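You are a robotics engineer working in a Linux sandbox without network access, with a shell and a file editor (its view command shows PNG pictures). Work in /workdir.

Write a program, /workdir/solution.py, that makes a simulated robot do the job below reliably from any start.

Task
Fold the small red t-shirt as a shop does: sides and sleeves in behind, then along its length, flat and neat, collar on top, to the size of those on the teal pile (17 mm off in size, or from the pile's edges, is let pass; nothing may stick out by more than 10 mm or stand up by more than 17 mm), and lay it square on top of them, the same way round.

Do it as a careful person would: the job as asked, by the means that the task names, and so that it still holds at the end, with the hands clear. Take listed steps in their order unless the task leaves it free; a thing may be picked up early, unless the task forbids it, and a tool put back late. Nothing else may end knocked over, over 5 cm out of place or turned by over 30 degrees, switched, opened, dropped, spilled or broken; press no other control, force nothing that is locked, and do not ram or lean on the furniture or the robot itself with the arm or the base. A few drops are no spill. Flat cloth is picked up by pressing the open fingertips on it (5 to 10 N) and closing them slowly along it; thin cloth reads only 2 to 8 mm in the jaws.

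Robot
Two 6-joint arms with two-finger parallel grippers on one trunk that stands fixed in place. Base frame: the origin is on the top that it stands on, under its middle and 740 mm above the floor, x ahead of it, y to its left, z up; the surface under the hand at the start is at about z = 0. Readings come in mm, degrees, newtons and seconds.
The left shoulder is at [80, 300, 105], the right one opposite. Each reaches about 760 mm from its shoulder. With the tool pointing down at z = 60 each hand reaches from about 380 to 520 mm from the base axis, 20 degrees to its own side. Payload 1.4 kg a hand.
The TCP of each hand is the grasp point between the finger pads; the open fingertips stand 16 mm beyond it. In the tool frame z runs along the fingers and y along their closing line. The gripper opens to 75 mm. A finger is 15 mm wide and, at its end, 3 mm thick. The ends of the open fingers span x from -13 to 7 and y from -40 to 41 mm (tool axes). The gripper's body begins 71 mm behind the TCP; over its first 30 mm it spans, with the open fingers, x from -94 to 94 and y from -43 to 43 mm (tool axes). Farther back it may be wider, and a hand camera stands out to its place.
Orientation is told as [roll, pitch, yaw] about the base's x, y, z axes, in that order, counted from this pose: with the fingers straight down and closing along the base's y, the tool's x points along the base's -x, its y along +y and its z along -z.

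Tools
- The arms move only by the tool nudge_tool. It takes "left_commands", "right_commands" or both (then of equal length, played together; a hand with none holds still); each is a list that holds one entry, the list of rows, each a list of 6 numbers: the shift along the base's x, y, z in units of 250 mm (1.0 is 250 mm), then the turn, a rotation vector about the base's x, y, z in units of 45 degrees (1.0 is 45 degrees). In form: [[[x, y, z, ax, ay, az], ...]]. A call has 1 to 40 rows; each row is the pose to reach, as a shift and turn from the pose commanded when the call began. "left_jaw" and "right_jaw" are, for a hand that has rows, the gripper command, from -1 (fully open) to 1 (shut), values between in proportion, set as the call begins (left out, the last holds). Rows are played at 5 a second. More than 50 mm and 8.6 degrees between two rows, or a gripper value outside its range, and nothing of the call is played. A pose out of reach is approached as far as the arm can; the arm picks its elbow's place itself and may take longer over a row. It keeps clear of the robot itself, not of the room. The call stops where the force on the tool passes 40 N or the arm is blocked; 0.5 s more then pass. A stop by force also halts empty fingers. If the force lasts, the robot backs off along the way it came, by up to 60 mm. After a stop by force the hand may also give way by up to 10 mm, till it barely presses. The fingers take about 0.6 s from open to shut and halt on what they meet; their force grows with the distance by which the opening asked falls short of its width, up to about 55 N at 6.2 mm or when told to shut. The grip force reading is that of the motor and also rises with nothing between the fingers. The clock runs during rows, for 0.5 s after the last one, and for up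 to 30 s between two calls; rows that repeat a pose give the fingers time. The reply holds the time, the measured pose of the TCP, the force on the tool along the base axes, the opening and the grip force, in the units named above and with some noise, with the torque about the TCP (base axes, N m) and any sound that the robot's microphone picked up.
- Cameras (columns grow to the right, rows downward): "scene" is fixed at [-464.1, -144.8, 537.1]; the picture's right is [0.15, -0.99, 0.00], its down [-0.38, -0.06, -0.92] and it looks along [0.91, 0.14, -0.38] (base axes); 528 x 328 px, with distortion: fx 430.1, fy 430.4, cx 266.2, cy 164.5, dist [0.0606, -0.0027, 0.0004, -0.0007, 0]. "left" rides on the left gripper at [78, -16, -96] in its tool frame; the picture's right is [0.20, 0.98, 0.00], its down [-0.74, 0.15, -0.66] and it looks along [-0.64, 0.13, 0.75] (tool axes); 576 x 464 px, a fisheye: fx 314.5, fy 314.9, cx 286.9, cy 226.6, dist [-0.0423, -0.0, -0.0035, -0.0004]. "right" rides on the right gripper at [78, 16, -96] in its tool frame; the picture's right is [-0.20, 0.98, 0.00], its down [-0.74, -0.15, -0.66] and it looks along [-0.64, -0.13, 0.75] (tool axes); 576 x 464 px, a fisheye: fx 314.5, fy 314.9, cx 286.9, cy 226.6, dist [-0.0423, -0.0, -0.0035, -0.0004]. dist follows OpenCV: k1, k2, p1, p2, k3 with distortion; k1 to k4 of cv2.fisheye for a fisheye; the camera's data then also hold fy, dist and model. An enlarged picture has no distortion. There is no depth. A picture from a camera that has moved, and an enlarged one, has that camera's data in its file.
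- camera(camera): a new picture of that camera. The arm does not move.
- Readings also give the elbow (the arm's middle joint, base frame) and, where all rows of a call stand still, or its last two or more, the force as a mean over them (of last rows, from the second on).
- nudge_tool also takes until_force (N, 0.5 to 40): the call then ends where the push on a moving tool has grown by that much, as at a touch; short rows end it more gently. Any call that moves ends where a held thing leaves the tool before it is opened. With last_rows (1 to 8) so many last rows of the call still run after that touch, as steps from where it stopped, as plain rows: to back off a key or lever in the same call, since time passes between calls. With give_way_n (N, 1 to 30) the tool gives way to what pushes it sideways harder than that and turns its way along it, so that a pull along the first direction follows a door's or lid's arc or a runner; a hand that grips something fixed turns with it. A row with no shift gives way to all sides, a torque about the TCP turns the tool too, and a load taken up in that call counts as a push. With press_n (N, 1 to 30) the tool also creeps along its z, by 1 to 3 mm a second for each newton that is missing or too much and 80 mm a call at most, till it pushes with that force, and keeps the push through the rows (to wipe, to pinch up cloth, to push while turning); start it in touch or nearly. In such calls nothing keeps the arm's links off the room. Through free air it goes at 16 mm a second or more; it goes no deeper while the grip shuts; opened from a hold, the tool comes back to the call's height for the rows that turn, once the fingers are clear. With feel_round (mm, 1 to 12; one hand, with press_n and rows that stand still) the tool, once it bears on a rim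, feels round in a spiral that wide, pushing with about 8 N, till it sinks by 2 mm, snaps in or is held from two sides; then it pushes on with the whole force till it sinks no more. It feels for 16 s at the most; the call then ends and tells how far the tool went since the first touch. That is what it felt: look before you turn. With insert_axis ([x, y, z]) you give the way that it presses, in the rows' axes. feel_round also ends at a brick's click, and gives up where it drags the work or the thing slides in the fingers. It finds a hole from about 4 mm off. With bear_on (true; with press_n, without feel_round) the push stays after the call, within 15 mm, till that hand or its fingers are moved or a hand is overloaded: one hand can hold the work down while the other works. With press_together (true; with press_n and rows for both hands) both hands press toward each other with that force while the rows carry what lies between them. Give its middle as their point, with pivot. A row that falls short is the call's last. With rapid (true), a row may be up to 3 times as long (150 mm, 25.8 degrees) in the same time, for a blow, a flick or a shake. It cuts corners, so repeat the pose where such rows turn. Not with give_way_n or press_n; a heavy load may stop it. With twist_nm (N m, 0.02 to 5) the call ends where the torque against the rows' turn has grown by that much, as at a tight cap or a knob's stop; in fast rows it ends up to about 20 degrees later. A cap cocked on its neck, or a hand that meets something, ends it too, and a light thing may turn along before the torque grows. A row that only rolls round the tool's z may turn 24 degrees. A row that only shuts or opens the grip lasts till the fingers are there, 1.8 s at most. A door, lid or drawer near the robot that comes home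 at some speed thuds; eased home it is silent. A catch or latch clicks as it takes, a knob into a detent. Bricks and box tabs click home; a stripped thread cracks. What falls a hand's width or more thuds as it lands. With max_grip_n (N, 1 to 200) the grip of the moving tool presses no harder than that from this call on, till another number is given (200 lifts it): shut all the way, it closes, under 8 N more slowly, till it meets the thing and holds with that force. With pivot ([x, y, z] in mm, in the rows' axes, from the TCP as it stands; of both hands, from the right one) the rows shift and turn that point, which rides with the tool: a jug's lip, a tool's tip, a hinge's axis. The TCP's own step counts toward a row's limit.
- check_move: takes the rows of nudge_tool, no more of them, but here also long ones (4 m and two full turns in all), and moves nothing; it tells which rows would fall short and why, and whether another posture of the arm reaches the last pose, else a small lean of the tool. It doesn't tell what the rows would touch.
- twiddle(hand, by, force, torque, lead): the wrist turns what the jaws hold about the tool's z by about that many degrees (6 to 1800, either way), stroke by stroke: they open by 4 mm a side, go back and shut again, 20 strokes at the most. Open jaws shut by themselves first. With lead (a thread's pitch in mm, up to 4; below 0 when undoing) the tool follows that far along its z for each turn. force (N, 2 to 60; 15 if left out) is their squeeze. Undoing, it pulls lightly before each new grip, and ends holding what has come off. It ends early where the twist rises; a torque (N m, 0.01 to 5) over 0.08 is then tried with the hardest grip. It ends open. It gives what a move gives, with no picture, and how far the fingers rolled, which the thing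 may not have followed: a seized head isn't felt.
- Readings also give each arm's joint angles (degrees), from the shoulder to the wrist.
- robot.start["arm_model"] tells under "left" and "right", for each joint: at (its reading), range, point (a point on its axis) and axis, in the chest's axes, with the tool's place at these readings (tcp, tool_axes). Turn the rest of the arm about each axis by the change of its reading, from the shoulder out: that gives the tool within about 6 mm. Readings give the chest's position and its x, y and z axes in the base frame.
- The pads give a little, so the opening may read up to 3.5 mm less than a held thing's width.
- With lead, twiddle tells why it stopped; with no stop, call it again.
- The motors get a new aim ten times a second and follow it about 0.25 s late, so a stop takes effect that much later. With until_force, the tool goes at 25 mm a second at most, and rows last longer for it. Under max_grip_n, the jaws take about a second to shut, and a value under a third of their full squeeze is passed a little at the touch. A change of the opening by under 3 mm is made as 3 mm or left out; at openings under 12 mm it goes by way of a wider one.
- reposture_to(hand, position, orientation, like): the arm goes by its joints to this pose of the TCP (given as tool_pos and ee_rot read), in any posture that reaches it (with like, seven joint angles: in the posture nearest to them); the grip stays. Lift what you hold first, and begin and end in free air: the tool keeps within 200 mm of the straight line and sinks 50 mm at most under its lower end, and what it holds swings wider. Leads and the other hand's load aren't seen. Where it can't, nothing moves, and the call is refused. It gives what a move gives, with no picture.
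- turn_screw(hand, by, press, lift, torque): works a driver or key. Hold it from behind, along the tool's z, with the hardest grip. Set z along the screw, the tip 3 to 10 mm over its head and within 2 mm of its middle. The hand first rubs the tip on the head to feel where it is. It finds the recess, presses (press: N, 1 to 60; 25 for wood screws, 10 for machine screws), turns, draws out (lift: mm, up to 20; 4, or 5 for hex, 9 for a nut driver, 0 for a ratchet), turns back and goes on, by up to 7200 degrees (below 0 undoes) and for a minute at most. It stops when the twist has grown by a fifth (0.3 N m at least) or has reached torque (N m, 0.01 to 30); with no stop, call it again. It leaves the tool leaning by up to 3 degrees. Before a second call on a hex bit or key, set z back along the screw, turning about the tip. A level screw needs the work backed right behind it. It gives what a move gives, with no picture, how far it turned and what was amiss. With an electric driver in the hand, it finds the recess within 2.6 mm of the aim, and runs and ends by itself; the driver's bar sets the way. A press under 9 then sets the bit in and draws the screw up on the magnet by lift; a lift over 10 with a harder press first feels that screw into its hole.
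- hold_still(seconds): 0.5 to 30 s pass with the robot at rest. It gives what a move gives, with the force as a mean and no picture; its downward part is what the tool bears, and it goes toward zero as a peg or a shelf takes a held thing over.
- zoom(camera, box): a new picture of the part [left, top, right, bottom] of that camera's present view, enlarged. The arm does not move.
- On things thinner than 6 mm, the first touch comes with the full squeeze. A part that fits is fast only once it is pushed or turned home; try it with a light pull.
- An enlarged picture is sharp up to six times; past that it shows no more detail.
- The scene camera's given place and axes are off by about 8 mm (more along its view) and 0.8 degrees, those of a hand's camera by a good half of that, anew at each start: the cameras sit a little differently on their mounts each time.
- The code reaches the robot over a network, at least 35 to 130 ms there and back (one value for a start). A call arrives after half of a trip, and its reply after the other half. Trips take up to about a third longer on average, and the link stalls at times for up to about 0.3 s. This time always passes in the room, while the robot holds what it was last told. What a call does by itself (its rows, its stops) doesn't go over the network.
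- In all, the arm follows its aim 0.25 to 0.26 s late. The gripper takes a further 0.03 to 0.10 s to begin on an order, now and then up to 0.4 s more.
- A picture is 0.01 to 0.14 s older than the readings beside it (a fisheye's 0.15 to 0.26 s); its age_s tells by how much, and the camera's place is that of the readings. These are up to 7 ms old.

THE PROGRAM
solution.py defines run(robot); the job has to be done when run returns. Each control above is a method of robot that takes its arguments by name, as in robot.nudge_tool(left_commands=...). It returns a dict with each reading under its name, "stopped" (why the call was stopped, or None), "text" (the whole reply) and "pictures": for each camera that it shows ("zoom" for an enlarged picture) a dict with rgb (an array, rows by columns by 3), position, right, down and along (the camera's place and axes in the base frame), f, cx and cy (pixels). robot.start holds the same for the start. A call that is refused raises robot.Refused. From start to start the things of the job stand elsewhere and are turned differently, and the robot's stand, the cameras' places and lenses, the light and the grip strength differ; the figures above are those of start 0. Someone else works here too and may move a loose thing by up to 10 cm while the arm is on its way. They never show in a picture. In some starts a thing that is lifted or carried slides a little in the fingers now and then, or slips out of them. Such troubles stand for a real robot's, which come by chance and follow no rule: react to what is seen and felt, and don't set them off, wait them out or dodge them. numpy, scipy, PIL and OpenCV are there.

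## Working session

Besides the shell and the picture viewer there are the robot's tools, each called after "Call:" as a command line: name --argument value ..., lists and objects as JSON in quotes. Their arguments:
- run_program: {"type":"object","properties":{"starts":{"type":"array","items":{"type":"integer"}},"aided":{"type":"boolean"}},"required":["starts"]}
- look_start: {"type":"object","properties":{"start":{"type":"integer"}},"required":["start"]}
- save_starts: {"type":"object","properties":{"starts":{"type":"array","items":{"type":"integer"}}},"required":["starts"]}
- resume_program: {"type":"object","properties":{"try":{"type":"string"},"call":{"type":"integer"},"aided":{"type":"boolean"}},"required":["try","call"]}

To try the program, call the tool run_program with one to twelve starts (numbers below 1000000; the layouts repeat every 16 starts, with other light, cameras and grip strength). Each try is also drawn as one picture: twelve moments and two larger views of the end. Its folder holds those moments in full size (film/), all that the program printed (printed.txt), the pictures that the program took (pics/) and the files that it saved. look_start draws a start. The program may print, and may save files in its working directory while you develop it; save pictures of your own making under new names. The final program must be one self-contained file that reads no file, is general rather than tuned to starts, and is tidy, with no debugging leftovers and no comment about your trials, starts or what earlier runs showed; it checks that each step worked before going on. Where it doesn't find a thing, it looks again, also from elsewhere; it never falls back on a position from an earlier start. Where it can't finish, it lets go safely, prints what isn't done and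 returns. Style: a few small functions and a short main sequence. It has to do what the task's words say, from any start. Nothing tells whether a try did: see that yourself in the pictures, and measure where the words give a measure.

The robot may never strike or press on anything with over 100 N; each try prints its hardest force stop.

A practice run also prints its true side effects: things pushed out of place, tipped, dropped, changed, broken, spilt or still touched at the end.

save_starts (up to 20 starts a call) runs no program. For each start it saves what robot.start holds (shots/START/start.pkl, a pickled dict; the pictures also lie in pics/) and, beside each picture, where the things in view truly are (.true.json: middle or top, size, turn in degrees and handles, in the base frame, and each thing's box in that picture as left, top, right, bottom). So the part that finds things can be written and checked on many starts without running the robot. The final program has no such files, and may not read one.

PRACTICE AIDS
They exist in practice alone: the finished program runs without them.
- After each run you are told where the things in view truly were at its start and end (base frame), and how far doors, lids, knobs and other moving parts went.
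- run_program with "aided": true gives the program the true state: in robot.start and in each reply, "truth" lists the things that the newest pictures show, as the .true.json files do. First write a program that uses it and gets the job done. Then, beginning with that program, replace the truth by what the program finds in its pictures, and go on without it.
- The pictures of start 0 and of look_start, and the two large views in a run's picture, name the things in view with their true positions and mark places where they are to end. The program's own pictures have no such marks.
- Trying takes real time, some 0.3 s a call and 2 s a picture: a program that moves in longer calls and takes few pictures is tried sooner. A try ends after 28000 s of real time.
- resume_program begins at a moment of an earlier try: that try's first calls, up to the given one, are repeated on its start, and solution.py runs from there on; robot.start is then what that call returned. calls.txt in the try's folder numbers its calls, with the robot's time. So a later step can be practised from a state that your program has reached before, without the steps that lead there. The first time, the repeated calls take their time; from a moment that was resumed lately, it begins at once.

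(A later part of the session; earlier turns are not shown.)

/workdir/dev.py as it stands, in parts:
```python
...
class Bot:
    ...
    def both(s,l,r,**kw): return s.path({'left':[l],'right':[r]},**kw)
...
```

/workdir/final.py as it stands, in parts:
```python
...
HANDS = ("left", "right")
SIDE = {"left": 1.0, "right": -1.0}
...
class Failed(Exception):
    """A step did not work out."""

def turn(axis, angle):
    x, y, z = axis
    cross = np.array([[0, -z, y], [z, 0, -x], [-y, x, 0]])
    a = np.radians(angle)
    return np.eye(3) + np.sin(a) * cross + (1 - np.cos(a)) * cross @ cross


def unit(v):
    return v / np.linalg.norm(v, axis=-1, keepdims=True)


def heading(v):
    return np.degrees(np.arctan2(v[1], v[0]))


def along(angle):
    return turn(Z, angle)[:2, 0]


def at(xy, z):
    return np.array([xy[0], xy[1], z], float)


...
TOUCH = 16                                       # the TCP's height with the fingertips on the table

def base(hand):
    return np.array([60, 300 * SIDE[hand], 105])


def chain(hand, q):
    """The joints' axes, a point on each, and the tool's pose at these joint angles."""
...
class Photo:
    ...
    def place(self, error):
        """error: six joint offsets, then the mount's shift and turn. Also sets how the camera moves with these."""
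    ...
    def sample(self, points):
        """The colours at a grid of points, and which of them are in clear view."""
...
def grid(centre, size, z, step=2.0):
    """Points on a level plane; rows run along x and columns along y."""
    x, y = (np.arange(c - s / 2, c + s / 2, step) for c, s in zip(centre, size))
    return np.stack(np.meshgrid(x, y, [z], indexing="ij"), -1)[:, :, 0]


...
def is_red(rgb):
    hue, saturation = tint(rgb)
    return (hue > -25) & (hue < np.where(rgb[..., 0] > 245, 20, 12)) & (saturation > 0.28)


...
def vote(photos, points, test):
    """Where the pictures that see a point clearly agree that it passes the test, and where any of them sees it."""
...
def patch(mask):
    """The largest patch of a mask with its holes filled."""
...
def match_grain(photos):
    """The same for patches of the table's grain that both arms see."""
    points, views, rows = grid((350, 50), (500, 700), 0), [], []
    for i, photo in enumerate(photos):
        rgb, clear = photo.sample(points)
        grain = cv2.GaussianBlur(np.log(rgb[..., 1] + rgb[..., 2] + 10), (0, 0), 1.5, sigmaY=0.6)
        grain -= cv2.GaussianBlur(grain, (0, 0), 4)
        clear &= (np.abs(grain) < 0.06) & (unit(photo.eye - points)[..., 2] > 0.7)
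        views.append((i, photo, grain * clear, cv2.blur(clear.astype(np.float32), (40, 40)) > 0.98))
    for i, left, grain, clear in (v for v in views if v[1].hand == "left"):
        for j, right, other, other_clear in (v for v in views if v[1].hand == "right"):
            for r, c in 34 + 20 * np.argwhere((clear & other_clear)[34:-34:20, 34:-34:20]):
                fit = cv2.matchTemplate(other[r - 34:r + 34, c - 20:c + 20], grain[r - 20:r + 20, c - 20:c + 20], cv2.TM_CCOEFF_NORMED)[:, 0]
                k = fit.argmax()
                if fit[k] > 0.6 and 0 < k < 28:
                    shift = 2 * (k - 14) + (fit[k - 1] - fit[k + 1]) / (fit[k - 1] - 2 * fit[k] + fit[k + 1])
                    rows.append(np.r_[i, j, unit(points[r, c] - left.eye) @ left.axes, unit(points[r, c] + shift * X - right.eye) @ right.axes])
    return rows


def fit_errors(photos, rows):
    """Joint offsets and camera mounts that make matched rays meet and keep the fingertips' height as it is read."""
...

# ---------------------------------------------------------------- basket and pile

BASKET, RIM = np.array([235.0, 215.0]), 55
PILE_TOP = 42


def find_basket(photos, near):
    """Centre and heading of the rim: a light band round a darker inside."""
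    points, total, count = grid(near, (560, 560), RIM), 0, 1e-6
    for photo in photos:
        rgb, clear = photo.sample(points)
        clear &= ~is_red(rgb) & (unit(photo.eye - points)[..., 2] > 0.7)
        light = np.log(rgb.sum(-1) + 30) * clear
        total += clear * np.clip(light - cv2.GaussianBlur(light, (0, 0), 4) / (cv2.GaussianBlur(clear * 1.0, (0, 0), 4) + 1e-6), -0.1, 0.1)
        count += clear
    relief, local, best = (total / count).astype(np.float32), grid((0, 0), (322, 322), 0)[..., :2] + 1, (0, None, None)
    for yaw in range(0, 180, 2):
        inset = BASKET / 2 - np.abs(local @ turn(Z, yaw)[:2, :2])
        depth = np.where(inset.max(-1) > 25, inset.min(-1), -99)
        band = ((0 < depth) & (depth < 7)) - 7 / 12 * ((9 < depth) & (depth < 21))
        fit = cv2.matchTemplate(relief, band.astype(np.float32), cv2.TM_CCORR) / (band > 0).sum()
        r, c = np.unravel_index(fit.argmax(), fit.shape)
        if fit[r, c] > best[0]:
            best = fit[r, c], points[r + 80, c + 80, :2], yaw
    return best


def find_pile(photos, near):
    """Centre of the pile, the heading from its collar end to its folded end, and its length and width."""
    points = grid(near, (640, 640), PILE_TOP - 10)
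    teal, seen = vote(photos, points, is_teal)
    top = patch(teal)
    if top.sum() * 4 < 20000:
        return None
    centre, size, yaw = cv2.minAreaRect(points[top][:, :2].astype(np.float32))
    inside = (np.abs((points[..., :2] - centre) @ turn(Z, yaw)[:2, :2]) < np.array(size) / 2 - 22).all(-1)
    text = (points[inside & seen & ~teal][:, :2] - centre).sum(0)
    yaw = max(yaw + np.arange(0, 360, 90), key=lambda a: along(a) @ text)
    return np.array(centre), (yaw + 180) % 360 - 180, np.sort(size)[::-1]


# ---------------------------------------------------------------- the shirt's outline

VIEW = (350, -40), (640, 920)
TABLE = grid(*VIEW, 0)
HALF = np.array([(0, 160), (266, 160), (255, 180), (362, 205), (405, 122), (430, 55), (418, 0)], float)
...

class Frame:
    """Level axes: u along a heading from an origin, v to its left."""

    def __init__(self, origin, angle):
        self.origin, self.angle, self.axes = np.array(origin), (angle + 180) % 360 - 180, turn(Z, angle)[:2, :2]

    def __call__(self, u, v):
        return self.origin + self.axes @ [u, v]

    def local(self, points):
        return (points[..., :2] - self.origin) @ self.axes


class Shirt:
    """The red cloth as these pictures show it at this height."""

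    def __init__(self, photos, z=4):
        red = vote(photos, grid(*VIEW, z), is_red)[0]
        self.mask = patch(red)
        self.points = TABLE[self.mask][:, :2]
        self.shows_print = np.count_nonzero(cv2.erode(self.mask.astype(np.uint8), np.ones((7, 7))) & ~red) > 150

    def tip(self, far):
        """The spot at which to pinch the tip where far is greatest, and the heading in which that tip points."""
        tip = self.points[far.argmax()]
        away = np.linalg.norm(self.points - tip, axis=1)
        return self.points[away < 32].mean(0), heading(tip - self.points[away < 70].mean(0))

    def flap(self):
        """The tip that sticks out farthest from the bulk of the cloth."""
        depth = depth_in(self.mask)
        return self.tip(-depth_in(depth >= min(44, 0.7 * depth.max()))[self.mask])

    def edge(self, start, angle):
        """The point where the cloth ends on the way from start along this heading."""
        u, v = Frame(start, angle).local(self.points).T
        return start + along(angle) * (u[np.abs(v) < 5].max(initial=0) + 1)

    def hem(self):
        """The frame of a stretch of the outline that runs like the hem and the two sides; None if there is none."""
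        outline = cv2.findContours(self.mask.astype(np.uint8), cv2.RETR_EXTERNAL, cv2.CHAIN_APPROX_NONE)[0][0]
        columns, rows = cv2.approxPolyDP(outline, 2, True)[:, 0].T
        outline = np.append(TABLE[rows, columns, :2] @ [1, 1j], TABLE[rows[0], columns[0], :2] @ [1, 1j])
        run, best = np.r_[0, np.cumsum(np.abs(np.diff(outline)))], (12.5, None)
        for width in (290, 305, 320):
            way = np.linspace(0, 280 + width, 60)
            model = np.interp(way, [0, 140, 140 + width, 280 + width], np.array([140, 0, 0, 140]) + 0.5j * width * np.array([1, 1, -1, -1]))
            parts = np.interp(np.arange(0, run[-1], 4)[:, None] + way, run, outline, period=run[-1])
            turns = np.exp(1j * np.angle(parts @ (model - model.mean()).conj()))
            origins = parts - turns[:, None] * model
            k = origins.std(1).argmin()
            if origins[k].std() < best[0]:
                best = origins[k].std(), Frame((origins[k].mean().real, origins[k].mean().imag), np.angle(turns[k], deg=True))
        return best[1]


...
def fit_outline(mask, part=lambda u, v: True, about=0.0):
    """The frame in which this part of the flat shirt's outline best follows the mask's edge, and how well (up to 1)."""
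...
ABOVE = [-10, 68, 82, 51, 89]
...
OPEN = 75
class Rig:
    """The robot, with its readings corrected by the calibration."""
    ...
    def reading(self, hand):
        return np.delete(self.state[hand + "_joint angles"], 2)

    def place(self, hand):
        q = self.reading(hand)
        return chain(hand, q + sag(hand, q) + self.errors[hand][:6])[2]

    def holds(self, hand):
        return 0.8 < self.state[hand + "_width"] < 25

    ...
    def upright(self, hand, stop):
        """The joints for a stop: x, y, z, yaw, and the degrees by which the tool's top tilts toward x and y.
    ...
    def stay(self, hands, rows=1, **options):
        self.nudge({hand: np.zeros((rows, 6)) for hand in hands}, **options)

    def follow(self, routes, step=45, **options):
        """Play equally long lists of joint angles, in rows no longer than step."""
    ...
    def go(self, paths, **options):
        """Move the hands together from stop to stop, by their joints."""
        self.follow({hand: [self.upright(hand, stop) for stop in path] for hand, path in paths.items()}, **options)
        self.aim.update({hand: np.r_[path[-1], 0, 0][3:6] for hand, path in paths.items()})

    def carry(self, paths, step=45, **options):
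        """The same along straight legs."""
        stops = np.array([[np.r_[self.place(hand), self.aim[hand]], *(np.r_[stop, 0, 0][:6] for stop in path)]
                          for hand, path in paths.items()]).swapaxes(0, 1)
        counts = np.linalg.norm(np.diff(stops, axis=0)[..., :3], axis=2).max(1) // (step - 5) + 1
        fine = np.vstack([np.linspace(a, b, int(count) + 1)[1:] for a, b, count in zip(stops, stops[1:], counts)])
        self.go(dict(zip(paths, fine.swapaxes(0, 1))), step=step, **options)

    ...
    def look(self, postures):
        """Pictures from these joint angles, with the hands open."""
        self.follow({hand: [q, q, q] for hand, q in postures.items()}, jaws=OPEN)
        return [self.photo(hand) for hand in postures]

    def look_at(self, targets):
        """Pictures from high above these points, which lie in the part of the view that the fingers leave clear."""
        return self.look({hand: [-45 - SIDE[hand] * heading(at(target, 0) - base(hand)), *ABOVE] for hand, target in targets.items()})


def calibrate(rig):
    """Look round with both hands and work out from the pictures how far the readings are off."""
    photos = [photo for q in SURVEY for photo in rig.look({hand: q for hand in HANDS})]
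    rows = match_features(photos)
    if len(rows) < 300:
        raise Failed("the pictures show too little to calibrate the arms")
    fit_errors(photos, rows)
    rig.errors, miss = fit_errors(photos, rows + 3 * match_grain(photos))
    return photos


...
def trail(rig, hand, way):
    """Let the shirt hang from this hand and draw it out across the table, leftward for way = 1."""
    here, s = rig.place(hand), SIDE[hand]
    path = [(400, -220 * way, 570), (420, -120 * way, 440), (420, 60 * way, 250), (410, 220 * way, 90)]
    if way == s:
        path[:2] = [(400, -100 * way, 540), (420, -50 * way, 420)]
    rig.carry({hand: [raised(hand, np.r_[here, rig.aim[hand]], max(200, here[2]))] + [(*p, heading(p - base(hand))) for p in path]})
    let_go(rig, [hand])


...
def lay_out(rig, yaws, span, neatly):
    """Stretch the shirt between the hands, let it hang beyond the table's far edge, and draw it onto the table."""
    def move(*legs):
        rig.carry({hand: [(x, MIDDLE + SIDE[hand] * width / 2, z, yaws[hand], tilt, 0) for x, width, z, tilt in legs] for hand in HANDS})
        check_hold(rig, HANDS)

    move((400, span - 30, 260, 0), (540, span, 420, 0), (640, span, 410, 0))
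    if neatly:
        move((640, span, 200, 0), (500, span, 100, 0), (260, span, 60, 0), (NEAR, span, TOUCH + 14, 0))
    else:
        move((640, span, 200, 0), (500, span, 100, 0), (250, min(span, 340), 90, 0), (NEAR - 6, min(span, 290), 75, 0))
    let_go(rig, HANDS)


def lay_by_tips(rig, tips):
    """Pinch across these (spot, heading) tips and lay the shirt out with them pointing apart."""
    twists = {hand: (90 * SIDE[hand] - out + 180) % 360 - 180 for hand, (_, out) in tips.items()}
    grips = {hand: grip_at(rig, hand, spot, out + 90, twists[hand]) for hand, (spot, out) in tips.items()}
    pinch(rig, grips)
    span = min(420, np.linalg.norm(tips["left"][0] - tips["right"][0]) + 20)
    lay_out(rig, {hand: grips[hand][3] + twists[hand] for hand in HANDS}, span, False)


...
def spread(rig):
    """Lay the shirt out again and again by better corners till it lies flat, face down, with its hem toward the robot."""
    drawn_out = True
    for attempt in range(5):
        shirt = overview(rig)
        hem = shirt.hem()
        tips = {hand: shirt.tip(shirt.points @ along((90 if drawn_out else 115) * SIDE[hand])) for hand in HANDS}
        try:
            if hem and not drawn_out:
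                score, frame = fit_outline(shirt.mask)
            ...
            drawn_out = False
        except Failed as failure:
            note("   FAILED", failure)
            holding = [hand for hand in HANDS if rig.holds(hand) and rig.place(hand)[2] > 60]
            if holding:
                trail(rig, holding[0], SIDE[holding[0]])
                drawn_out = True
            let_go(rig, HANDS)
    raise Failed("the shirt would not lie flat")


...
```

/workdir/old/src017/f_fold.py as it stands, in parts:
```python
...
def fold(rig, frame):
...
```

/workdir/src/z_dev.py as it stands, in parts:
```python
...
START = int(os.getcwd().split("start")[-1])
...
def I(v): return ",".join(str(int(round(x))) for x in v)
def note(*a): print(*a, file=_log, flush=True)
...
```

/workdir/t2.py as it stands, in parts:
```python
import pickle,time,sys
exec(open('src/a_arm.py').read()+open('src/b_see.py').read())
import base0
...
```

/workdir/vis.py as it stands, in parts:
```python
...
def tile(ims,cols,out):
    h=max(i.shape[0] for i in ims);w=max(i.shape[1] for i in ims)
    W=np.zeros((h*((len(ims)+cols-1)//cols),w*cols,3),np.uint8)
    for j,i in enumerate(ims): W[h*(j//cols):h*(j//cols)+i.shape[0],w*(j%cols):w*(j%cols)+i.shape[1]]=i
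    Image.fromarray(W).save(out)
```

View /workdir/v/a.png

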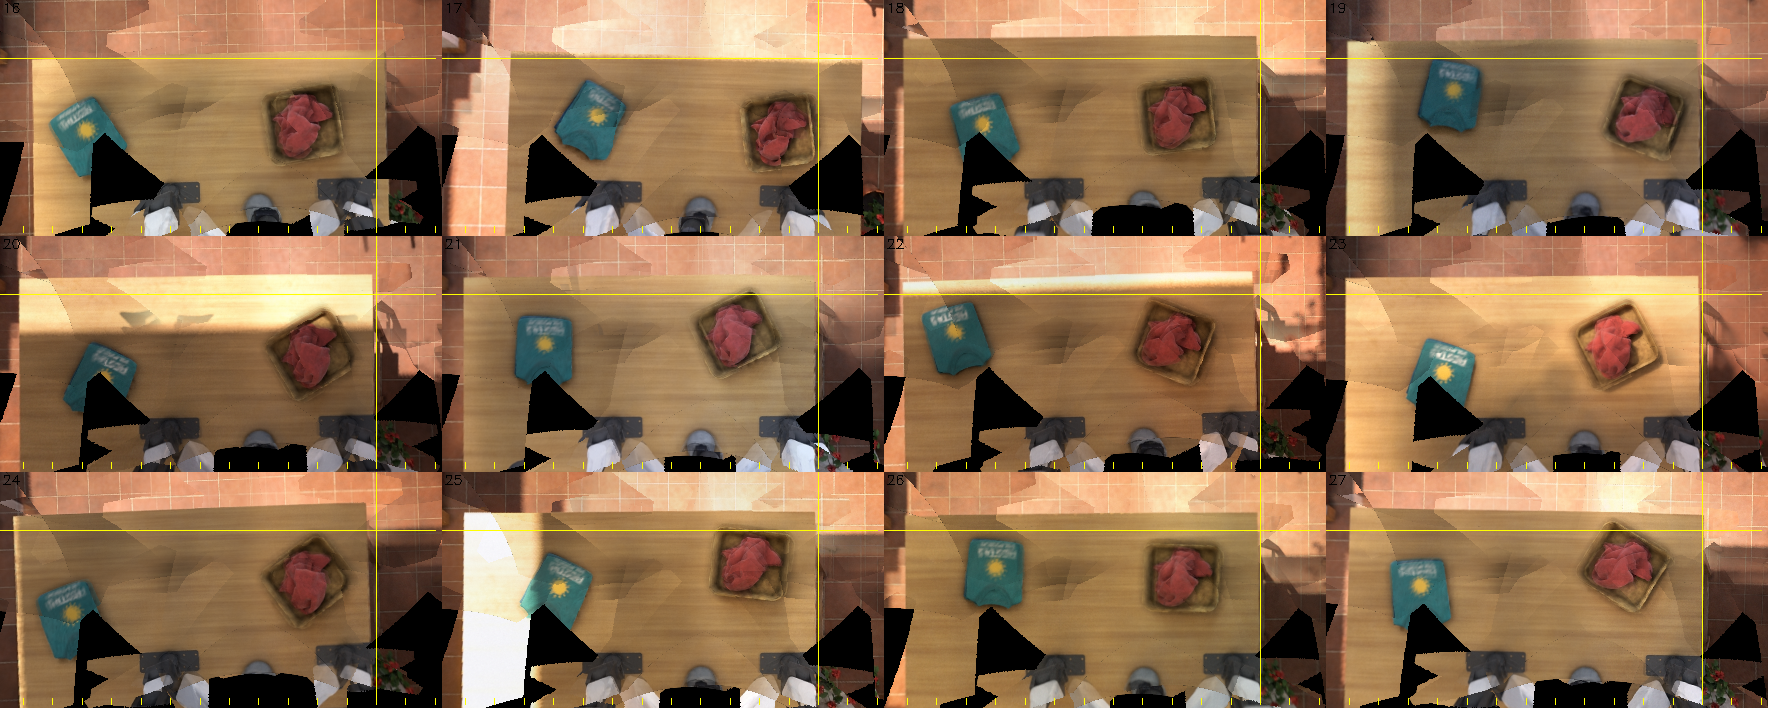

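```bash
cd /workdir; mkdir -p old/src026; cp src/* old/src026/; rm src/y_exp.py src/e_spread.py src/f_fold.py
python3 - <<'E'
import re
p='src/a_arm.py'; s=open(p).read()
s=s.replace('''def turn(axis, angle):''','''class Missed(Failed):
    """The fingers closed on nothing."""


def wrap(angle):
    return (angle + 180) % 360 - 180


def turn(axis, angle):''')
open(p,'w').write(s)

p='src/c_find.py'; s=open(p).read()
a=s.index("# ---------------------------------------------------------------- basket and pile"); b=s.index("# ---------------------------------------------------------------- the shirt's outline")
s=s[:a]+'''# ---------------------------------------------------------------- basket and pile

BASKET, RIM = np.array([215.0, 235.0]), 55
PILE, PILE_TOP = np.array([229.0, 189.0]), 42


class Frame:
    """Level axes: u along a heading from an origin, v to its left."""

    def __init__(self, origin, angle):
        self.origin, self.angle, self.axes = np.array(origin, float), wrap(angle), turn(Z, angle)[:2, :2]

    def __call__(self, u, v):
        return self.origin + self.axes @ [u, v]

    def local(self, points):
        return (points[..., :2] - self.origin) @ self.axes

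    def near(self, other, distance, angle):
        return np.linalg.norm(self.origin - other.origin) < distance and abs(wrap(self.angle - other.angle)) < angle


def find_basket(photos):
    """The frame of the rim, a light band round a darker inside; None if it is not in view."""
    points, total, count = grid((320, -200), (700, 820), RIM), 0, 1e-6
    for photo in photos:
        rgb, clear = photo.sample(points)
        clear &= ~is_red(rgb) & (unit(photo.eye - points)[..., 2] > 0.7)
        light = np.log(rgb.sum(-1) + 30) * clear
        total += clear * np.clip(light - cv2.GaussianBlur(light, (0, 0), 4) / (cv2.GaussianBlur(clear * 1.0, (0, 0), 4) + 1e-6), -0.1, 0.1)
        count += clear
    relief, local, best = (total / count).astype(np.float32), grid((0, 0), (322, 322), 0)[..., :2] + 1, (RIM_CONTRAST, None)
    for yaw in range(-90, 90, 2):
        inset = BASKET / 2 - np.abs(Frame((0, 0), yaw).local(local))
        depth = np.where(inset.max(-1) > 25, inset.min(-1), -99)
        band = ((0 < depth) & (depth < 7)) - 7 / 12 * ((9 < depth) & (depth < 21))
        fit = cv2.matchTemplate(relief, band.astype(np.float32), cv2.TM_CCORR) / (band > 0).sum()
        r, c = np.unravel_index(fit.argmax(), fit.shape)
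        if fit[r, c] > best[0]:
            best = fit[r, c], Frame(points[r + 80, c + 80, :2], yaw)
    note("   BASKET", round(float(best[0]), 3), best[1] and I([*best[1].origin, best[1].angle]))
    return best[1]


def find_pile(photos):
    """The frame of the pile, with u from its collar to its fold; None if it is not in full view."""
    points = grid((320, 420), (700, 900), PILE_TOP - 10)
    teal = vote(photos, points, is_teal)[0]
    red = patch(vote(photos, points, is_red)[0])
    top = patch(teal) if patch(teal).sum() > 0.2 * PILE.prod() else patch(teal | red)
    if not top.any():
        return None
    centre, size, yaw = cv2.minAreaRect(points[top][:, :2].astype(np.float32))
    note("   PILE", I(centre), round(yaw), I(size))
    if np.abs(np.sort(size)[::-1] - PILE).max() > 35:
        return None
    return Frame(centre, (yaw + 90 * (size[0] < size[1]) + 90) % 180 - 90)


'''+s[b:]
a=s.index("class Frame:",s.index("the shirt's outline")); b=s.index("class Shirt:")
s=s[:a]+s[b:]
s=s.replace("VIEW = (350, -40), (640, 920)","VIEW = (350, 40), (640, 1080)")
s=s.replace("BASKET, RIM = np.array([215.0, 235.0]), 55","BASKET, RIM, RIM_CONTRAST = np.array([215.0, 235.0]), 55, 0.02")
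s+='''

def heights(photos, centre, size, levels):
    """The height of the cloth over a grid: the level at which its weave looks alike in all pictures."""
    likeness = []
    for z in levels:
        weaves = []
        for photo in photos:
            rgb, clear = photo.sample(grid(centre, size, z))
            light = np.log(rgb.sum(-1) + 20)
            weave = cv2.GaussianBlur(light, (0, 0), 0.5) - cv2.GaussianBlur(light, (0, 0), 2.5)
            weaves.append(clear * weave / np.sqrt(cv2.GaussianBlur(weave ** 2, (0, 0), 2) + 2e-5))
        likeness.append(cv2.GaussianBlur(sum(weaves) ** 2 - sum(weave ** 2 for weave in weaves), (0, 0), 4))
    return cv2.medianBlur(levels[np.argmax(likeness, 0)].astype(np.float32), 5)
'''
open(p,'w').write(s)

p='src/d_rig.py'; s=open(p).read()
a=s.index("    def look_at(self"); b=s.index("def calibrate(rig)")
s=s[:a]+'''    def look_at(self, hand, target, swings=(-14, 14)):
        """Pictures from high above this point, which lies in the part of the view that the fingers leave clear."""
        self.withdraw([other(hand)])
        swing = -45 - SIDE[hand] * heading(at(target, 0) - base(hand))
        return [photo for more in swings for photo in self.look({hand: [np.clip(swing + more, -135, 10), *ABOVE]})]

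    def withdraw(self, hands):
        """Take these hands up and out of the way."""
        for hand in hands:
            if np.abs(self.reading(hand)[1:] - ABOVE).max() > 6 or self.reading(hand)[0] > -30:
                self.follow({hand: [[-35, *ABOVE]]})

    def search(self, hand, near, find):
        """The frame of a thing that is expected near this point; if it is not seen there, the hand looks all round."""
        for swings in (-14, 14), range(-60, 61, 24):
            found = find(self.look_at(hand, near, swings))
            if found:
                return found
        raise Failed(f"{find.__name__} sees nothing")


'''+s[b:]
s=s.replace('''    rig.errors, miss = fit_errors(photos, rows + 3 * match_grain(photos))
    return photos''','''    rig.errors = fit_errors(photos, rows + 3 * match_grain(photos))[0]''')
open(p,'w').write(s)
p='src/a_arm.py'; s=open(p).read()
s=s.replace('''def base(hand):''','''def other(hand):
    return HANDS[hand == "left"]


def base(hand):''')
open(p,'w').write(s)
p='src/b_see.py'; s=open(p).read()
s=s.replace("for j, right, other, other_clear in","for j, right, other_grain, other_clear in").replace("cv2.matchTemplate(other[r","cv2.matchTemplate(other_grain[r")
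open(p,'w').write(s)
E
cat > src/e_grip.py <<'E'


# ---------------------------------------------------------------- pinching cloth

def overview(rig, z=4):
    shirt = Shirt(rig.look({hand: [3, *ABOVE] for hand in HANDS}), z)
    if len(shirt.points) < 2000:
        raise Failed("the shirt is not on the table")
    return shirt


def grip_at(rig, hand, spot, closing, twist=0.0, tilt=(0, 0)):
    """The stop for a pinch that closes nearly along this heading, with both fingertips on the table and room to twist."""
    out, options = heading(at(spot, 0) - base(hand)), []
    for roll in range(-114, 115, 3):
        stop = np.r_[spot, TOUCH, out + roll, tilt]
        try:
            R = chain(hand, rig.upright(hand, stop) + rig.errors[hand][:6])[3]
        except Failed:
            continue
        askew = abs((out + roll - closing) % 180 - 90)
        uneven = abs(R[2, 1] + np.radians(along(out + roll + 90) @ tilt))
        options.append((askew + 500 * max(uneven - 0.04, 0) + 0.3 * max(abs(roll + twist) - 90, 0) + 60 * (1 + R[2, 2]), stop))
    if not options:
        raise Failed(f"the {hand} hand does not reach {spot.round()}")
    return min(options, key=lambda option: option[0])[1]


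def raised(hand, stop, z):
    """This stop at another height; high up, also far enough ahead of the arm's own base."""
    x, y = base(hand)[:2]
    ahead = x + np.sqrt(max(0, 215 ** 2 - (stop[1] - y) ** 2)) if z > 100 else 0
    return np.r_[max(stop[0], ahead), stop[1], z, stop[3:]]


def aside(hand, stop):
    """A stop well above this one, on the hand's own side of the table."""
    return raised(hand, np.r_[stop[0], SIDE[hand] * max(SIDE[hand] * stop[1], 155), stop[2:]], max(stop[2], 170))


def press(rig, hands, force):
    """Press the fingertips down till they sink no farther."""
    for _ in range(5):
        before = {hand: rig.place(hand)[2] for hand in hands}
        rig.stay(hands, rows=4, press_n=force)
        if all(before[hand] - rig.place(hand)[2] < 2 for hand in hands):
            break


def pinch(rig, grips, opening=44, height=0):
    """Press the open fingertips on cloth of about this height at these stops, and close them."""
    if len(grips) == 2 and grips["left"][1] - grips["right"][1] < 100:
        raise Failed("the arms would cross")
    rig.withdraw(set(HANDS) - set(grips))
    rig.go({hand: [aside(hand, stop), raised(hand, stop, 110 + height), raised(hand, stop, 65 + height)] for hand, stop in grips.items()}, jaws=opening)
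    rig.carry({hand: [stop + np.r_[(10 + height) * np.tan(np.radians(stop[4:])), 10 + height, 0, 0, 0]] for hand, stop in grips.items()}, step=30)
    press(rig, grips, 6)
    rig.stay(grips, jaws=0, press_n=6)
    if not all(map(rig.holds, grips)):
        let_go(rig, grips)
        raise Missed("the fingers closed on nothing")


def check_hold(rig, hands):
    for hand in hands:
        if not rig.holds(hand):
            raise Failed(f"the cloth slipped from the {hand} hand")


def let_go(rig, hands, opening=40, away=None):
    """Open the fingers and draw them out along their length, or by this shift."""
    rig.stay(hands, jaws=opening)
    stops = {hand: np.r_[rig.place(hand) + (-35 * chain(hand, rig.reading(hand))[3][:, 2] if away is None else away), rig.aim[hand]] for hand in hands}
    rig.carry({hand: [stop, raised(hand, stop, max(stop[2] + 20, 110)), aside(hand, stop)] for hand, stop in stops.items()})


def insist(step, rig, *arguments):
    """Do a step; where its pinch misses, do it again with a fresh look and the pinch farther in."""
    for deeper in 0, 4, 9:
        try:
            return step(rig, *arguments, deeper)
        except Missed:
            note("   MISSED")
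            continue
    raise Failed("the fingers keep missing the cloth")


def release(rig):
    """After a failure: put down what hangs from a hand, and open both."""
    holding = [hand for hand in HANDS if rig.holds(hand) and rig.place(hand)[2] > 110]
    if len(holding) == 2:
        rig.stay(["left"], jaws=OPEN)
        rig.carry({"left": [aside("left", np.r_[rig.place("left") + [0, 90, 30], rig.aim["left"]])]})
    if holding:
        rig.withdraw([other(holding[-1])])
        trail(rig, holding[-1], 1)
    low = [hand for hand in HANDS if rig.place(hand)[2] < 160]
    if low:
        let_go(rig, low)
    return bool(holding)
E
cat > src/f_things.py <<'E'


# ---------------------------------------------------------------- moving basket and pile

UNLOADING, PARKING = Frame((232, -268), 0), Frame((232, -322), 0)
STACKING = Frame((375, 208), 0)


def slide_basket(rig, basket, goal):
    """Take the basket by its right wall and slide it to the goal frame."""
    grip, end = (frame(0, 5 - BASKET[1] / 2) for frame in (basket, goal))
    rig.go({"right": [(*grip, z, basket.angle) for z in (190, 140)]}, jaws=44)
    rig.carry({"right": [(*grip, RIM - 12, basket.angle)]}, step=30)
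    rig.stay(["right"], jaws=0)
    if rig.holds("right"):
        for _ in range(2):
            rig.carry({"right": [(*end, RIM - 12, goal.angle)]}, step=25)
    rig.stay(["right"], jaws=44)
    rig.carry({"right": [(*rig.place("right")[:2], 190, *rig.aim["right"])]})


def move_basket(rig, near, goal):
    """Bring the basket to the goal frame. Returns where it stood."""
    home = basket = rig.search("right", near, find_basket)
    for _ in range(4):
        if basket.near(goal, 20, 10):
            return home
        if not basket.near(goal, 45, 20):
            home = basket
        try:
            slide_basket(rig, basket, goal)
        except Failed:
            let_go(rig, ["right"])
        basket = rig.search("right", goal.origin, find_basket)
    raise Failed("the basket would not move")


def push_pile(rig, pile, side, goal):
    """Push the pile toward its heading plus side with the open fingertips, as near to the goal frame as one push gets it."""
    length = (goal.origin - pile.origin) @ along(pile.angle + side)
    twist = np.clip(wrap(goal.angle - pile.angle), -length / 6, length / 6)
    course = Frame(pile.origin, pile.angle + side + twist / 2)
    far, across = course.local(goal.origin)
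    end, reach = course(far, np.clip(across, -far / 5, far / 5)), PILE[side // 90 % 2] / 2 + 10
    flip = 180 * (along(course.angle) @ (course(far / 2 - reach, 0) - base("left")[:2]) < 0)

    def stop(done, gap, z):
        now = Frame(pile.origin + done * (end - pile.origin), pile.angle + side + done * twist)
        return np.r_[now(-reach - gap, -200 * twist / length), z, wrap(now.angle + flip), -12 * along(now.angle)]

    low = TOUCH + 15
    rig.go({"left": [raised("left", stop(0, 24, 0), 190), stop(0, 24, 100)]}, jaws=OPEN)
    rig.carry({"left": [stop(0, 24, low), stop(0, 0, low)]}, step=25)
    rig.carry({"left": [stop(1, 0, low)]}, step=22)
    rig.carry({"left": [stop(1, 25, low), stop(1, 32, 100), raised("left", stop(1, 32, 0), 190)]})
    return end


def move_pile(rig, pile, goal, distance, angle):
    """Push the pile to the goal frame: along x clear of the left arm's base, then along y. Returns where it is."""
    for _ in range(7):
        if pile.near(goal, distance, angle):
            return pile
        x, y = goal.origin - pile.origin
        ahead = max(goal.origin[0], 250) - pile.origin[0]
        if abs(ahead) > max(abs(y) / 5, 0.7 * distance) and (ahead > 0 or pile.origin[1] < 400 or abs(y) < distance):
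            side, stage = 180 * (ahead < 0), pile.origin + [ahead, 0]
        else:
            side, stage = int(90 * np.sign(y)), pile.origin + np.array([x, y]) / np.ceil(abs(y) / 240)
        if (stage - pile.origin) @ along(pile.angle + side) < 8:
            break
        pile = rig.search("left", push_pile(rig, pile, side, Frame(stage, goal.angle)), find_pile)
    if not pile.near(goal, 1.6 * distance, 1.6 * angle):
        raise Failed("the pile would not move")
    return pile


def clear_pile(rig, near):
    """Push the pile to the left if it is in the way of the spread shirt. Returns where it stood and where it is."""
    pile = rig.search("left", near, find_pile)
    if pile.origin[1] > 420:
        return pile, pile
    return pile, move_pile(rig, pile, Frame(pile(0, 450 - pile.origin[1]), pile.angle), 25, 20)
E
cat > src/g_spread.py <<'E'


# ---------------------------------------------------------------- spreading the shirt

MIDDLE, NEAR = 0, 150    # the shirt is laid out about this y, up to this x


def trail(rig, hand, way):
    """Let the shirt hang from this hand and draw it out across the table, leftward for way = 1."""
    here, s = rig.place(hand), SIDE[hand]
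    path = [(400, -220 * way, 570), (420, -120 * way, 440), (420, 60 * way, 250), (410, 220 * way, 90)]
    if way == s:
        path[:2] = [(400, -100 * way, 540), (420, -50 * way, 420)]
    rig.carry({hand: [raised(hand, np.r_[here, rig.aim[hand]], max(200, here[2]))] + [(*p, heading(p - base(hand))) for p in path]})
    check_hold(rig, [hand])
    let_go(rig, [hand])


def take_out(rig, deeper):
    """Lift the shirt by the tip that sticks out of the heap, wherever that lies, and draw it out."""
    for hand, near, z in ("right", UNLOADING(0, -30), 12), ("left", STACKING(0, 120), PILE_TOP):
        shirt = Shirt(rig.look_at(hand, near, (-20, 0, 24)), z)
        if len(shirt.points) > 2000 and SIDE[hand] * (shirt.points[:, 1].mean() - 150) > 0:
            spot, out = shirt.flap()
            pinch(rig, {hand: grip_at(rig, hand, spot - deeper * along(out), out + 90, tilt=25 * along(out))}, 40, z - 7)
            return trail(rig, hand, 1)
    raise Failed("the shirt is not in view")


def lay_out(rig, yaws, span, neatly):
    """Stretch the shirt between the hands, let it hang beyond the table's far edge, and draw it onto the table."""
    def move(*legs):
        rig.carry({hand: [(x, MIDDLE + SIDE[hand] * width / 2, z, yaws[hand]) for x, width, z in legs] for hand in HANDS})
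        check_hold(rig, HANDS)

    move((400, span - 30, 260), (540, span, 420), (640, span, 410))
    if neatly:
        move((640, span, 200), (500, span, 100), (260, span, 60), (NEAR + 10, span, TOUCH + 14))
        let_go(rig, HANDS, 40, np.array([-22, 0, 22]))
    else:
        move((640, span, 200), (500, span, 100), (250, min(span, 340), 90), (NEAR - 6, min(span, 290), 75))
        let_go(rig, HANDS)


def lay_by_tips(rig, tips, deeper):
    """Pinch across these (spot, heading) tips and lay the shirt out with them pointing apart."""
    twists = {hand: wrap(90 * SIDE[hand] - out) for hand, (_, out) in tips.items()}
    grips = {hand: grip_at(rig, hand, spot - deeper * along(out), out + 90, twists[hand]) for hand, (spot, out) in tips.items()}
    pinch(rig, grips)
    span = min(420, np.linalg.norm(tips["left"][0] - tips["right"][0]) + 20)
    lay_out(rig, {hand: grips[hand][3] + twists[hand] for hand in HANDS}, span, False)


def lay_by_hem(rig, shirt, hem, deeper):
    """Pinch the hem's corners and lay the shirt out from them."""
    grips, yaws, facing = {}, {}, 1 if abs(hem.angle) < 90 else -1
    for hand in HANDS:
        side = facing * SIDE[hand]
        spot = shirt.edge(shirt.corner(hem, side) + hem.axes @ [40, -24 * side], hem.angle + 180) + hem.axes @ [10 + deeper, 0]
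        twist = wrap(90 - 90 * facing - hem.angle)
        grips[hand] = grip_at(rig, hand, spot, hem.angle, twist, hem.axes @ [-6, 8 * side])
        yaws[hand] = grips[hand][3] + twist
    pinch(rig, grips, 28 + 2 * deeper)
    lay_out(rig, yaws, 2 * HALF[0, 1] - 32, True)


def better_hold(rig, state, deeper):
    """One step toward a flat shirt. States: "drawn out" from one hand, "laid" by two, and "flat"."""
    shirt = overview(rig)
    hem = None if state == "drawn out" else shirt.hem()
    if hem:
        note("   FIT", round(fit_outline(shirt.mask)[0], 2), "hem", I(hem.origin), round(hem.angle), shirt.shows_print, len(shirt.points) * 4)
    if state == "stuck" or hem and abs(hem.angle) < 45 and shirt.shows_print:
        spot, out = shirt.tip(shirt.points @ along(-80))
        pinch(rig, {"right": grip_at(rig, "right", spot - deeper * along(out), out + 90)})
        trail(rig, "right", 1)
        return "drawn out"
    if hem and abs(hem.angle) < 15 and fit_outline(shirt.mask)[0] > (0.66 if state == "laid flat" else 0.84):
        return "flat"
    if hem and abs(abs(hem.angle) - 90) > 45:
        lay_by_hem(rig, shirt, hem, deeper)
        return "laid flat" if abs(hem.angle) < 15 else "laid"
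    if hem or state == "drawn out":
        longest = max(range(45, 136, 5), key=lambda angle: np.ptp(shirt.points @ along(angle)))
        tips = {hand: shirt.tip(SIDE[hand] * shirt.points @ along(longest)) for hand in HANDS}
    else:
        tips, apex = {hand: shirt.tip(shirt.points @ along(115 * SIDE[hand])) for hand in HANDS}, shirt.tip(shirt.points[:, 0])
        tips[min(HANDS, key=lambda hand: np.linalg.norm(tips[hand][0] - apex[0]))] = apex
    lay_by_tips(rig, tips, deeper)
    return "laid"


def spread(rig):
    """Lay the shirt out again and again by better corners till it lies flat, face down, with its hem toward the robot."""
    state = "drawn out"
    for _ in range(14):
        try:
            state = insist(better_hold, rig, state)
        except Failed as failure:
            note("   FAILED", failure)
            state = "drawn out" if release(rig) else "stuck"
        if state == "flat":
            return
    raise Failed("the shirt would not lie flat")
E
cat > src/h_fold.py <<'E'


# ---------------------------------------------------------------- folding the sides in

HEM_WIDTH, CHEST_WIDTH = 176, 184
HEM_AT = 88    # the x to which the hem is drawn, so that the shoulders lie on the table


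def turn_over(rig, hand, spot, out, goal, deeper):
    """Pinch the edge at this spot, which faces this heading, carry it over in an arc to the goal, and let go."""
    inward = -(10 + deeper) * along(out)
    pinch(rig, {hand: grip_at(rig, hand, spot + inward, out, tilt=6 * along(out))}, 28 + 2 * deeper)
    start, (yaw, *tilt) = rig.place(hand)[:2], rig.aim[hand]
    way = goal - start
    path = [(*start + way * (1 - np.cos(np.pi * k)) / 2, TOUCH + 14 * k + ARC * np.linalg.norm(way) * np.sin(np.pi * k),
             yaw, *tilt + 41 * k * unit(way)) for k in np.linspace(0, 1, 9)[1:]]
    rig.carry({hand: path}, step=32)
    rig.carry({hand: path[-1:]})
    check_hold(rig, [hand])
    let_go(rig, [hand], 28, at(35 * unit(way), 18))


def fold_line(shirt, frame, side, u, width):
    """The v at which the fold on this side is to lie: half the width from the middle, or all of it from the first fold."""
    if side > 0:
        return width / 2
    return np.mean([frame.local(shirt.edge(frame(u + more, 0), frame.angle + 90))[1] for more in (-20, 0, 20)]) - width


def fold_corner(rig, side, deeper):
    shirt = overview(rig, 5)
    frame = fit_outline(shirt.mask, lambda u, v: v < 60 + 999 * (side > 0))[1]
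    out = frame.angle + 90 * side
    spot = shirt.edge(shirt.corner(frame, side) + frame.axes @ [18, -40 * side], out)
    u, v = frame.local(spot)
    line = fold_line(shirt, frame, side, 35, HEM_WIDTH)
    note("   CORNER", I(frame.origin), round(frame.angle), "spot", I([u, v]), "line", round(line))
    turn_over(rig, HANDS[side < 0], spot, out, frame(u + FORWARD, 2 * line - v + side * (2 + deeper)), deeper)


def fold_sleeve(rig, side, deeper):
    shirt = overview(rig, 5)
    frame = fit_outline(shirt.mask, lambda u, v: (u > 250) & (v < 60 + 999 * (side > 0)))[1]
    out = frame.angle + 105 * side
    spot = shirt.edge(frame(330, 130 * side), out)
    u, v = frame.local(spot)
    line = fold_line(shirt, frame, side, 360, CHEST_WIDTH)
    note("   SLEEVE", I(frame.origin), round(frame.angle), "spot", I([u, v]), "line", round(line))
    turn_over(rig, HANDS[side < 0], spot, out, frame(u, 2 * line - side * (max(abs(v), 190) - 2 - deeper)), deeper)


def pinch_end(rig, way, opening, deeper):
    """Pinch both corners of the far end (way = 1) or the near end (way = -1). Returns the frame between the hands and half their distance."""
    shirt = overview(rig, 8)
    frame = Frame(shirt.points.mean(0), (heading(np.linalg.eigh(np.cov(shirt.points.T))[1][:, 1]) + 90) % 180 - 90)
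    grips, last = {}, (way * frame.local(shirt.points)[:, 0]).max()
    u, v = frame.local(shirt.points).T
    note("   STRIP", I([np.ptp(u), np.ptp(v)]), I(frame.origin), round(frame.angle), "edges", *[I([v[abs(u - a) < 3].max(), v[abs(u - a) < 3].min()]) for a in np.linspace(u.min() + 25, u.max() - 45, 6)])
    for hand in HANDS:
        s = SIDE[hand]
        v = frame.local(shirt.edge(frame(way * (last - 50), 0), frame.angle + 90 * s))[1] - (13 + deeper) * s
        u = frame.local(shirt.edge(frame(way * (last - 80), v), frame.angle + 90 - 90 * way))[0] - way * (opening / 2 - 7 + deeper)
        grips[hand] = grip_at(rig, hand, frame(u, v), frame.angle, tilt=frame.axes @ [6 * way, 25 * s])
    pinch(rig, grips, opening + deeper, 6)
    left, right = (rig.place(hand)[:2] for hand in HANDS)
    return Frame((left + right) / 2, frame.angle), np.linalg.norm(left - right) / 2


def sweep(rig, frame, half, legs, step=32):
    """Carry both hands, half their distance to either side of the frame's u axis, through these (u, z, lean toward u)."""
    rig.carry({hand: [(*frame(u, SIDE[hand] * half), z, rig.aim[hand][0], *frame.axes @ [lean, 33 * SIDE[hand]]) for u, z, lean in legs]
               for hand in HANDS}, step=step)
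    check_hold(rig, HANDS)


def draw_in(rig, deeper):
    """Draw the shirt toward the robot by its folded hem."""
    hold, half = pinch_end(rig, -1, 30, deeper)
    sweep(rig, Frame((HEM_AT + 12, MIDDLE), 0), half + 4, [(0, TOUCH + 12, 0)], 20)
    let_go(rig, HANDS, 30, np.array([-8, 0, 35]))


def fold_sides(rig):
    steps = {"A": [(fold_corner, 1), (fold_corner, -1), (draw_in,), (fold_sleeve, 1), (fold_sleeve, -1)],
             "B": [(fold_corner, 1), (fold_sleeve, 1), (fold_corner, -1), (fold_sleeve, -1), (draw_in,)]}[ORDER]
    for step, *arguments in steps:
        insist(step, rig, *arguments)


# ---------------------------------------------------------------- onto the pile

def fold_onto(rig, pile, deeper):
    """Lift the strip by its shoulders, lay its lower half on the pile going away, and bring the collar back over the hem."""
    hold, half = pinch_end(rig, 1, 40, deeper)
    half += 8
    sweep(rig, hold, half, [(-30, 120, 0), (-130, 300, 0), (-170, 480, 0)])
    for legs in ([(-43, 460, 0)], [(-43, 460, 0)], [(-48, 410, 0), (47, 325, 0)], [(157, 240, 0), (147, 215, 0)],
                 [(47, 150, -10), (-43, 70, -25)], [(-75, 42, -30)], [(-75, 42, -30)]):
        sweep(rig, pile, half, [(u, PILE_TOP + z, lean) for u, z, lean in legs], 25)
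    let_go(rig, HANDS, 28, at(-35 * along(pile.angle), 18))


def inspect_pack(rig, pile):
    """How far the folded shirt's four edges lie outside the pile's, and its lumps as (height, spot), highest first."""
    photos = rig.look_at("left", pile.origin, (-26, -9, 9, 26))
    shirt = Shirt(photos, PILE_TOP + 15)
    if len(shirt.points) < 2000:
        raise Failed("the shirt is not on the pile")
    local = pile.local(shirt.points)
    points = grid(pile.origin, (300, 300), 0)[..., :2]
    height = heights(photos, pile.origin, (300, 300), PILE_TOP + np.arange(0, 72, 1.5)) - PILE_TOP
    height[(np.abs(pile.local(points)) > PILE / 2 - 14).any(-1)] = 0
    lumps = []
    note("   PACK", I(np.r_[-local.min(0), local.max(0)] - np.tile(PILE / 2, 2)), "height", I(np.percentile(height[height > 0], [10, 50, 90, 99, 100])))
    while height.max() > LUMP:
        lumps.append((height.max(), points[np.unravel_index(height.argmax(), height.shape)]))
        height[np.linalg.norm(points - lumps[-1][1], axis=-1) < 35] = 0
    return np.r_[-local.min(0), local.max(0)] - np.tile(PILE / 2, 2), lumps


def pat(rig, spots):
    """Press the cloth on the pile flat at these spots."""
    stops = [grip_at(rig, "left", spot, 90) for spot in spots]
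    rig.go({"left": [raised("left", stops[0], 190)]}, jaws=26)
    for stop in stops:
        rig.carry({"left": [raised("left", stop, PILE_TOP + z) for z in (85, 30)]})
        rig.stay(["left"], rows=3, press_n=8)
        rig.carry({"left": [raised("left", stop, PILE_TOP + 85)]})
    rig.carry({"left": [raised("left", stops[-1], 190)]})


def stack(rig, pile):
    """Fold the strip onto the pile, pat it flat, and check how it lies."""
    insist(fold_onto, rig, pile)
    for _ in range(3):
        edges, lumps = inspect_pack(rig, pile)
        if not lumps:
            break
        pat(rig, [spot for _, spot in lumps[:4]])
    else:
        inspect_pack(rig, pile)
E
cat > src/i_main.py <<'E'


# ---------------------------------------------------------------- the job

def run(robot):
    global ORDER, FORWARD, ARC, LUMP
    ORDER, FORWARD, ARC, LUMP = "AB"[START % 2], [0, 14, 7][START % 3], [0.4, 0.3][START // 2 % 2], 35
    note("   VARIANT", ORDER, FORWARD, ARC)
    rig = Rig(robot)
    calibrate(rig)
    basket_home = move_basket(rig, (330, -170), UNLOADING)
    pile_home, pile = clear_pile(rig, (290, 500))
    insist(take_out, rig)
    move_basket(rig, UNLOADING.origin, PARKING)
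    spread(rig)
    fold_sides(rig)
    pile = move_pile(rig, rig.search("left", pile.origin, find_pile), STACKING, 18, 8)
    stack(rig, pile)
    pile = move_pile(rig, rig.search("left", pile.origin, find_pile), pile_home, 25, 14)
    move_basket(rig, PARKING.origin, basket_home)
    rig.withdraw(HANDS)
E
python3 - <<'E'
p='/workdir/src/c_find.py'; s=open(p).read()
s=s.replace('''    def hem(self):''','''    def corner(self, hem, side):
        """The hem's corner on this side of its frame."""
        u, v = hem.local(self.points).T
        return self.points[(side * v - u - 99 * (u > 70)).argmax()]

    def hem(self):''')
open(p,'w').write(s)
E
cat > build.sh <<'E'
#!/bin/sh
cd /workdir; cat src/[a-y]_*.py > final.py; cat final.py src/z_dev.py > solution.py
E
./build.sh; python3 -c "import ast;ast.parse(open('solution.py').read())"; wc -l final.py
```

```text
1020 final.py
```

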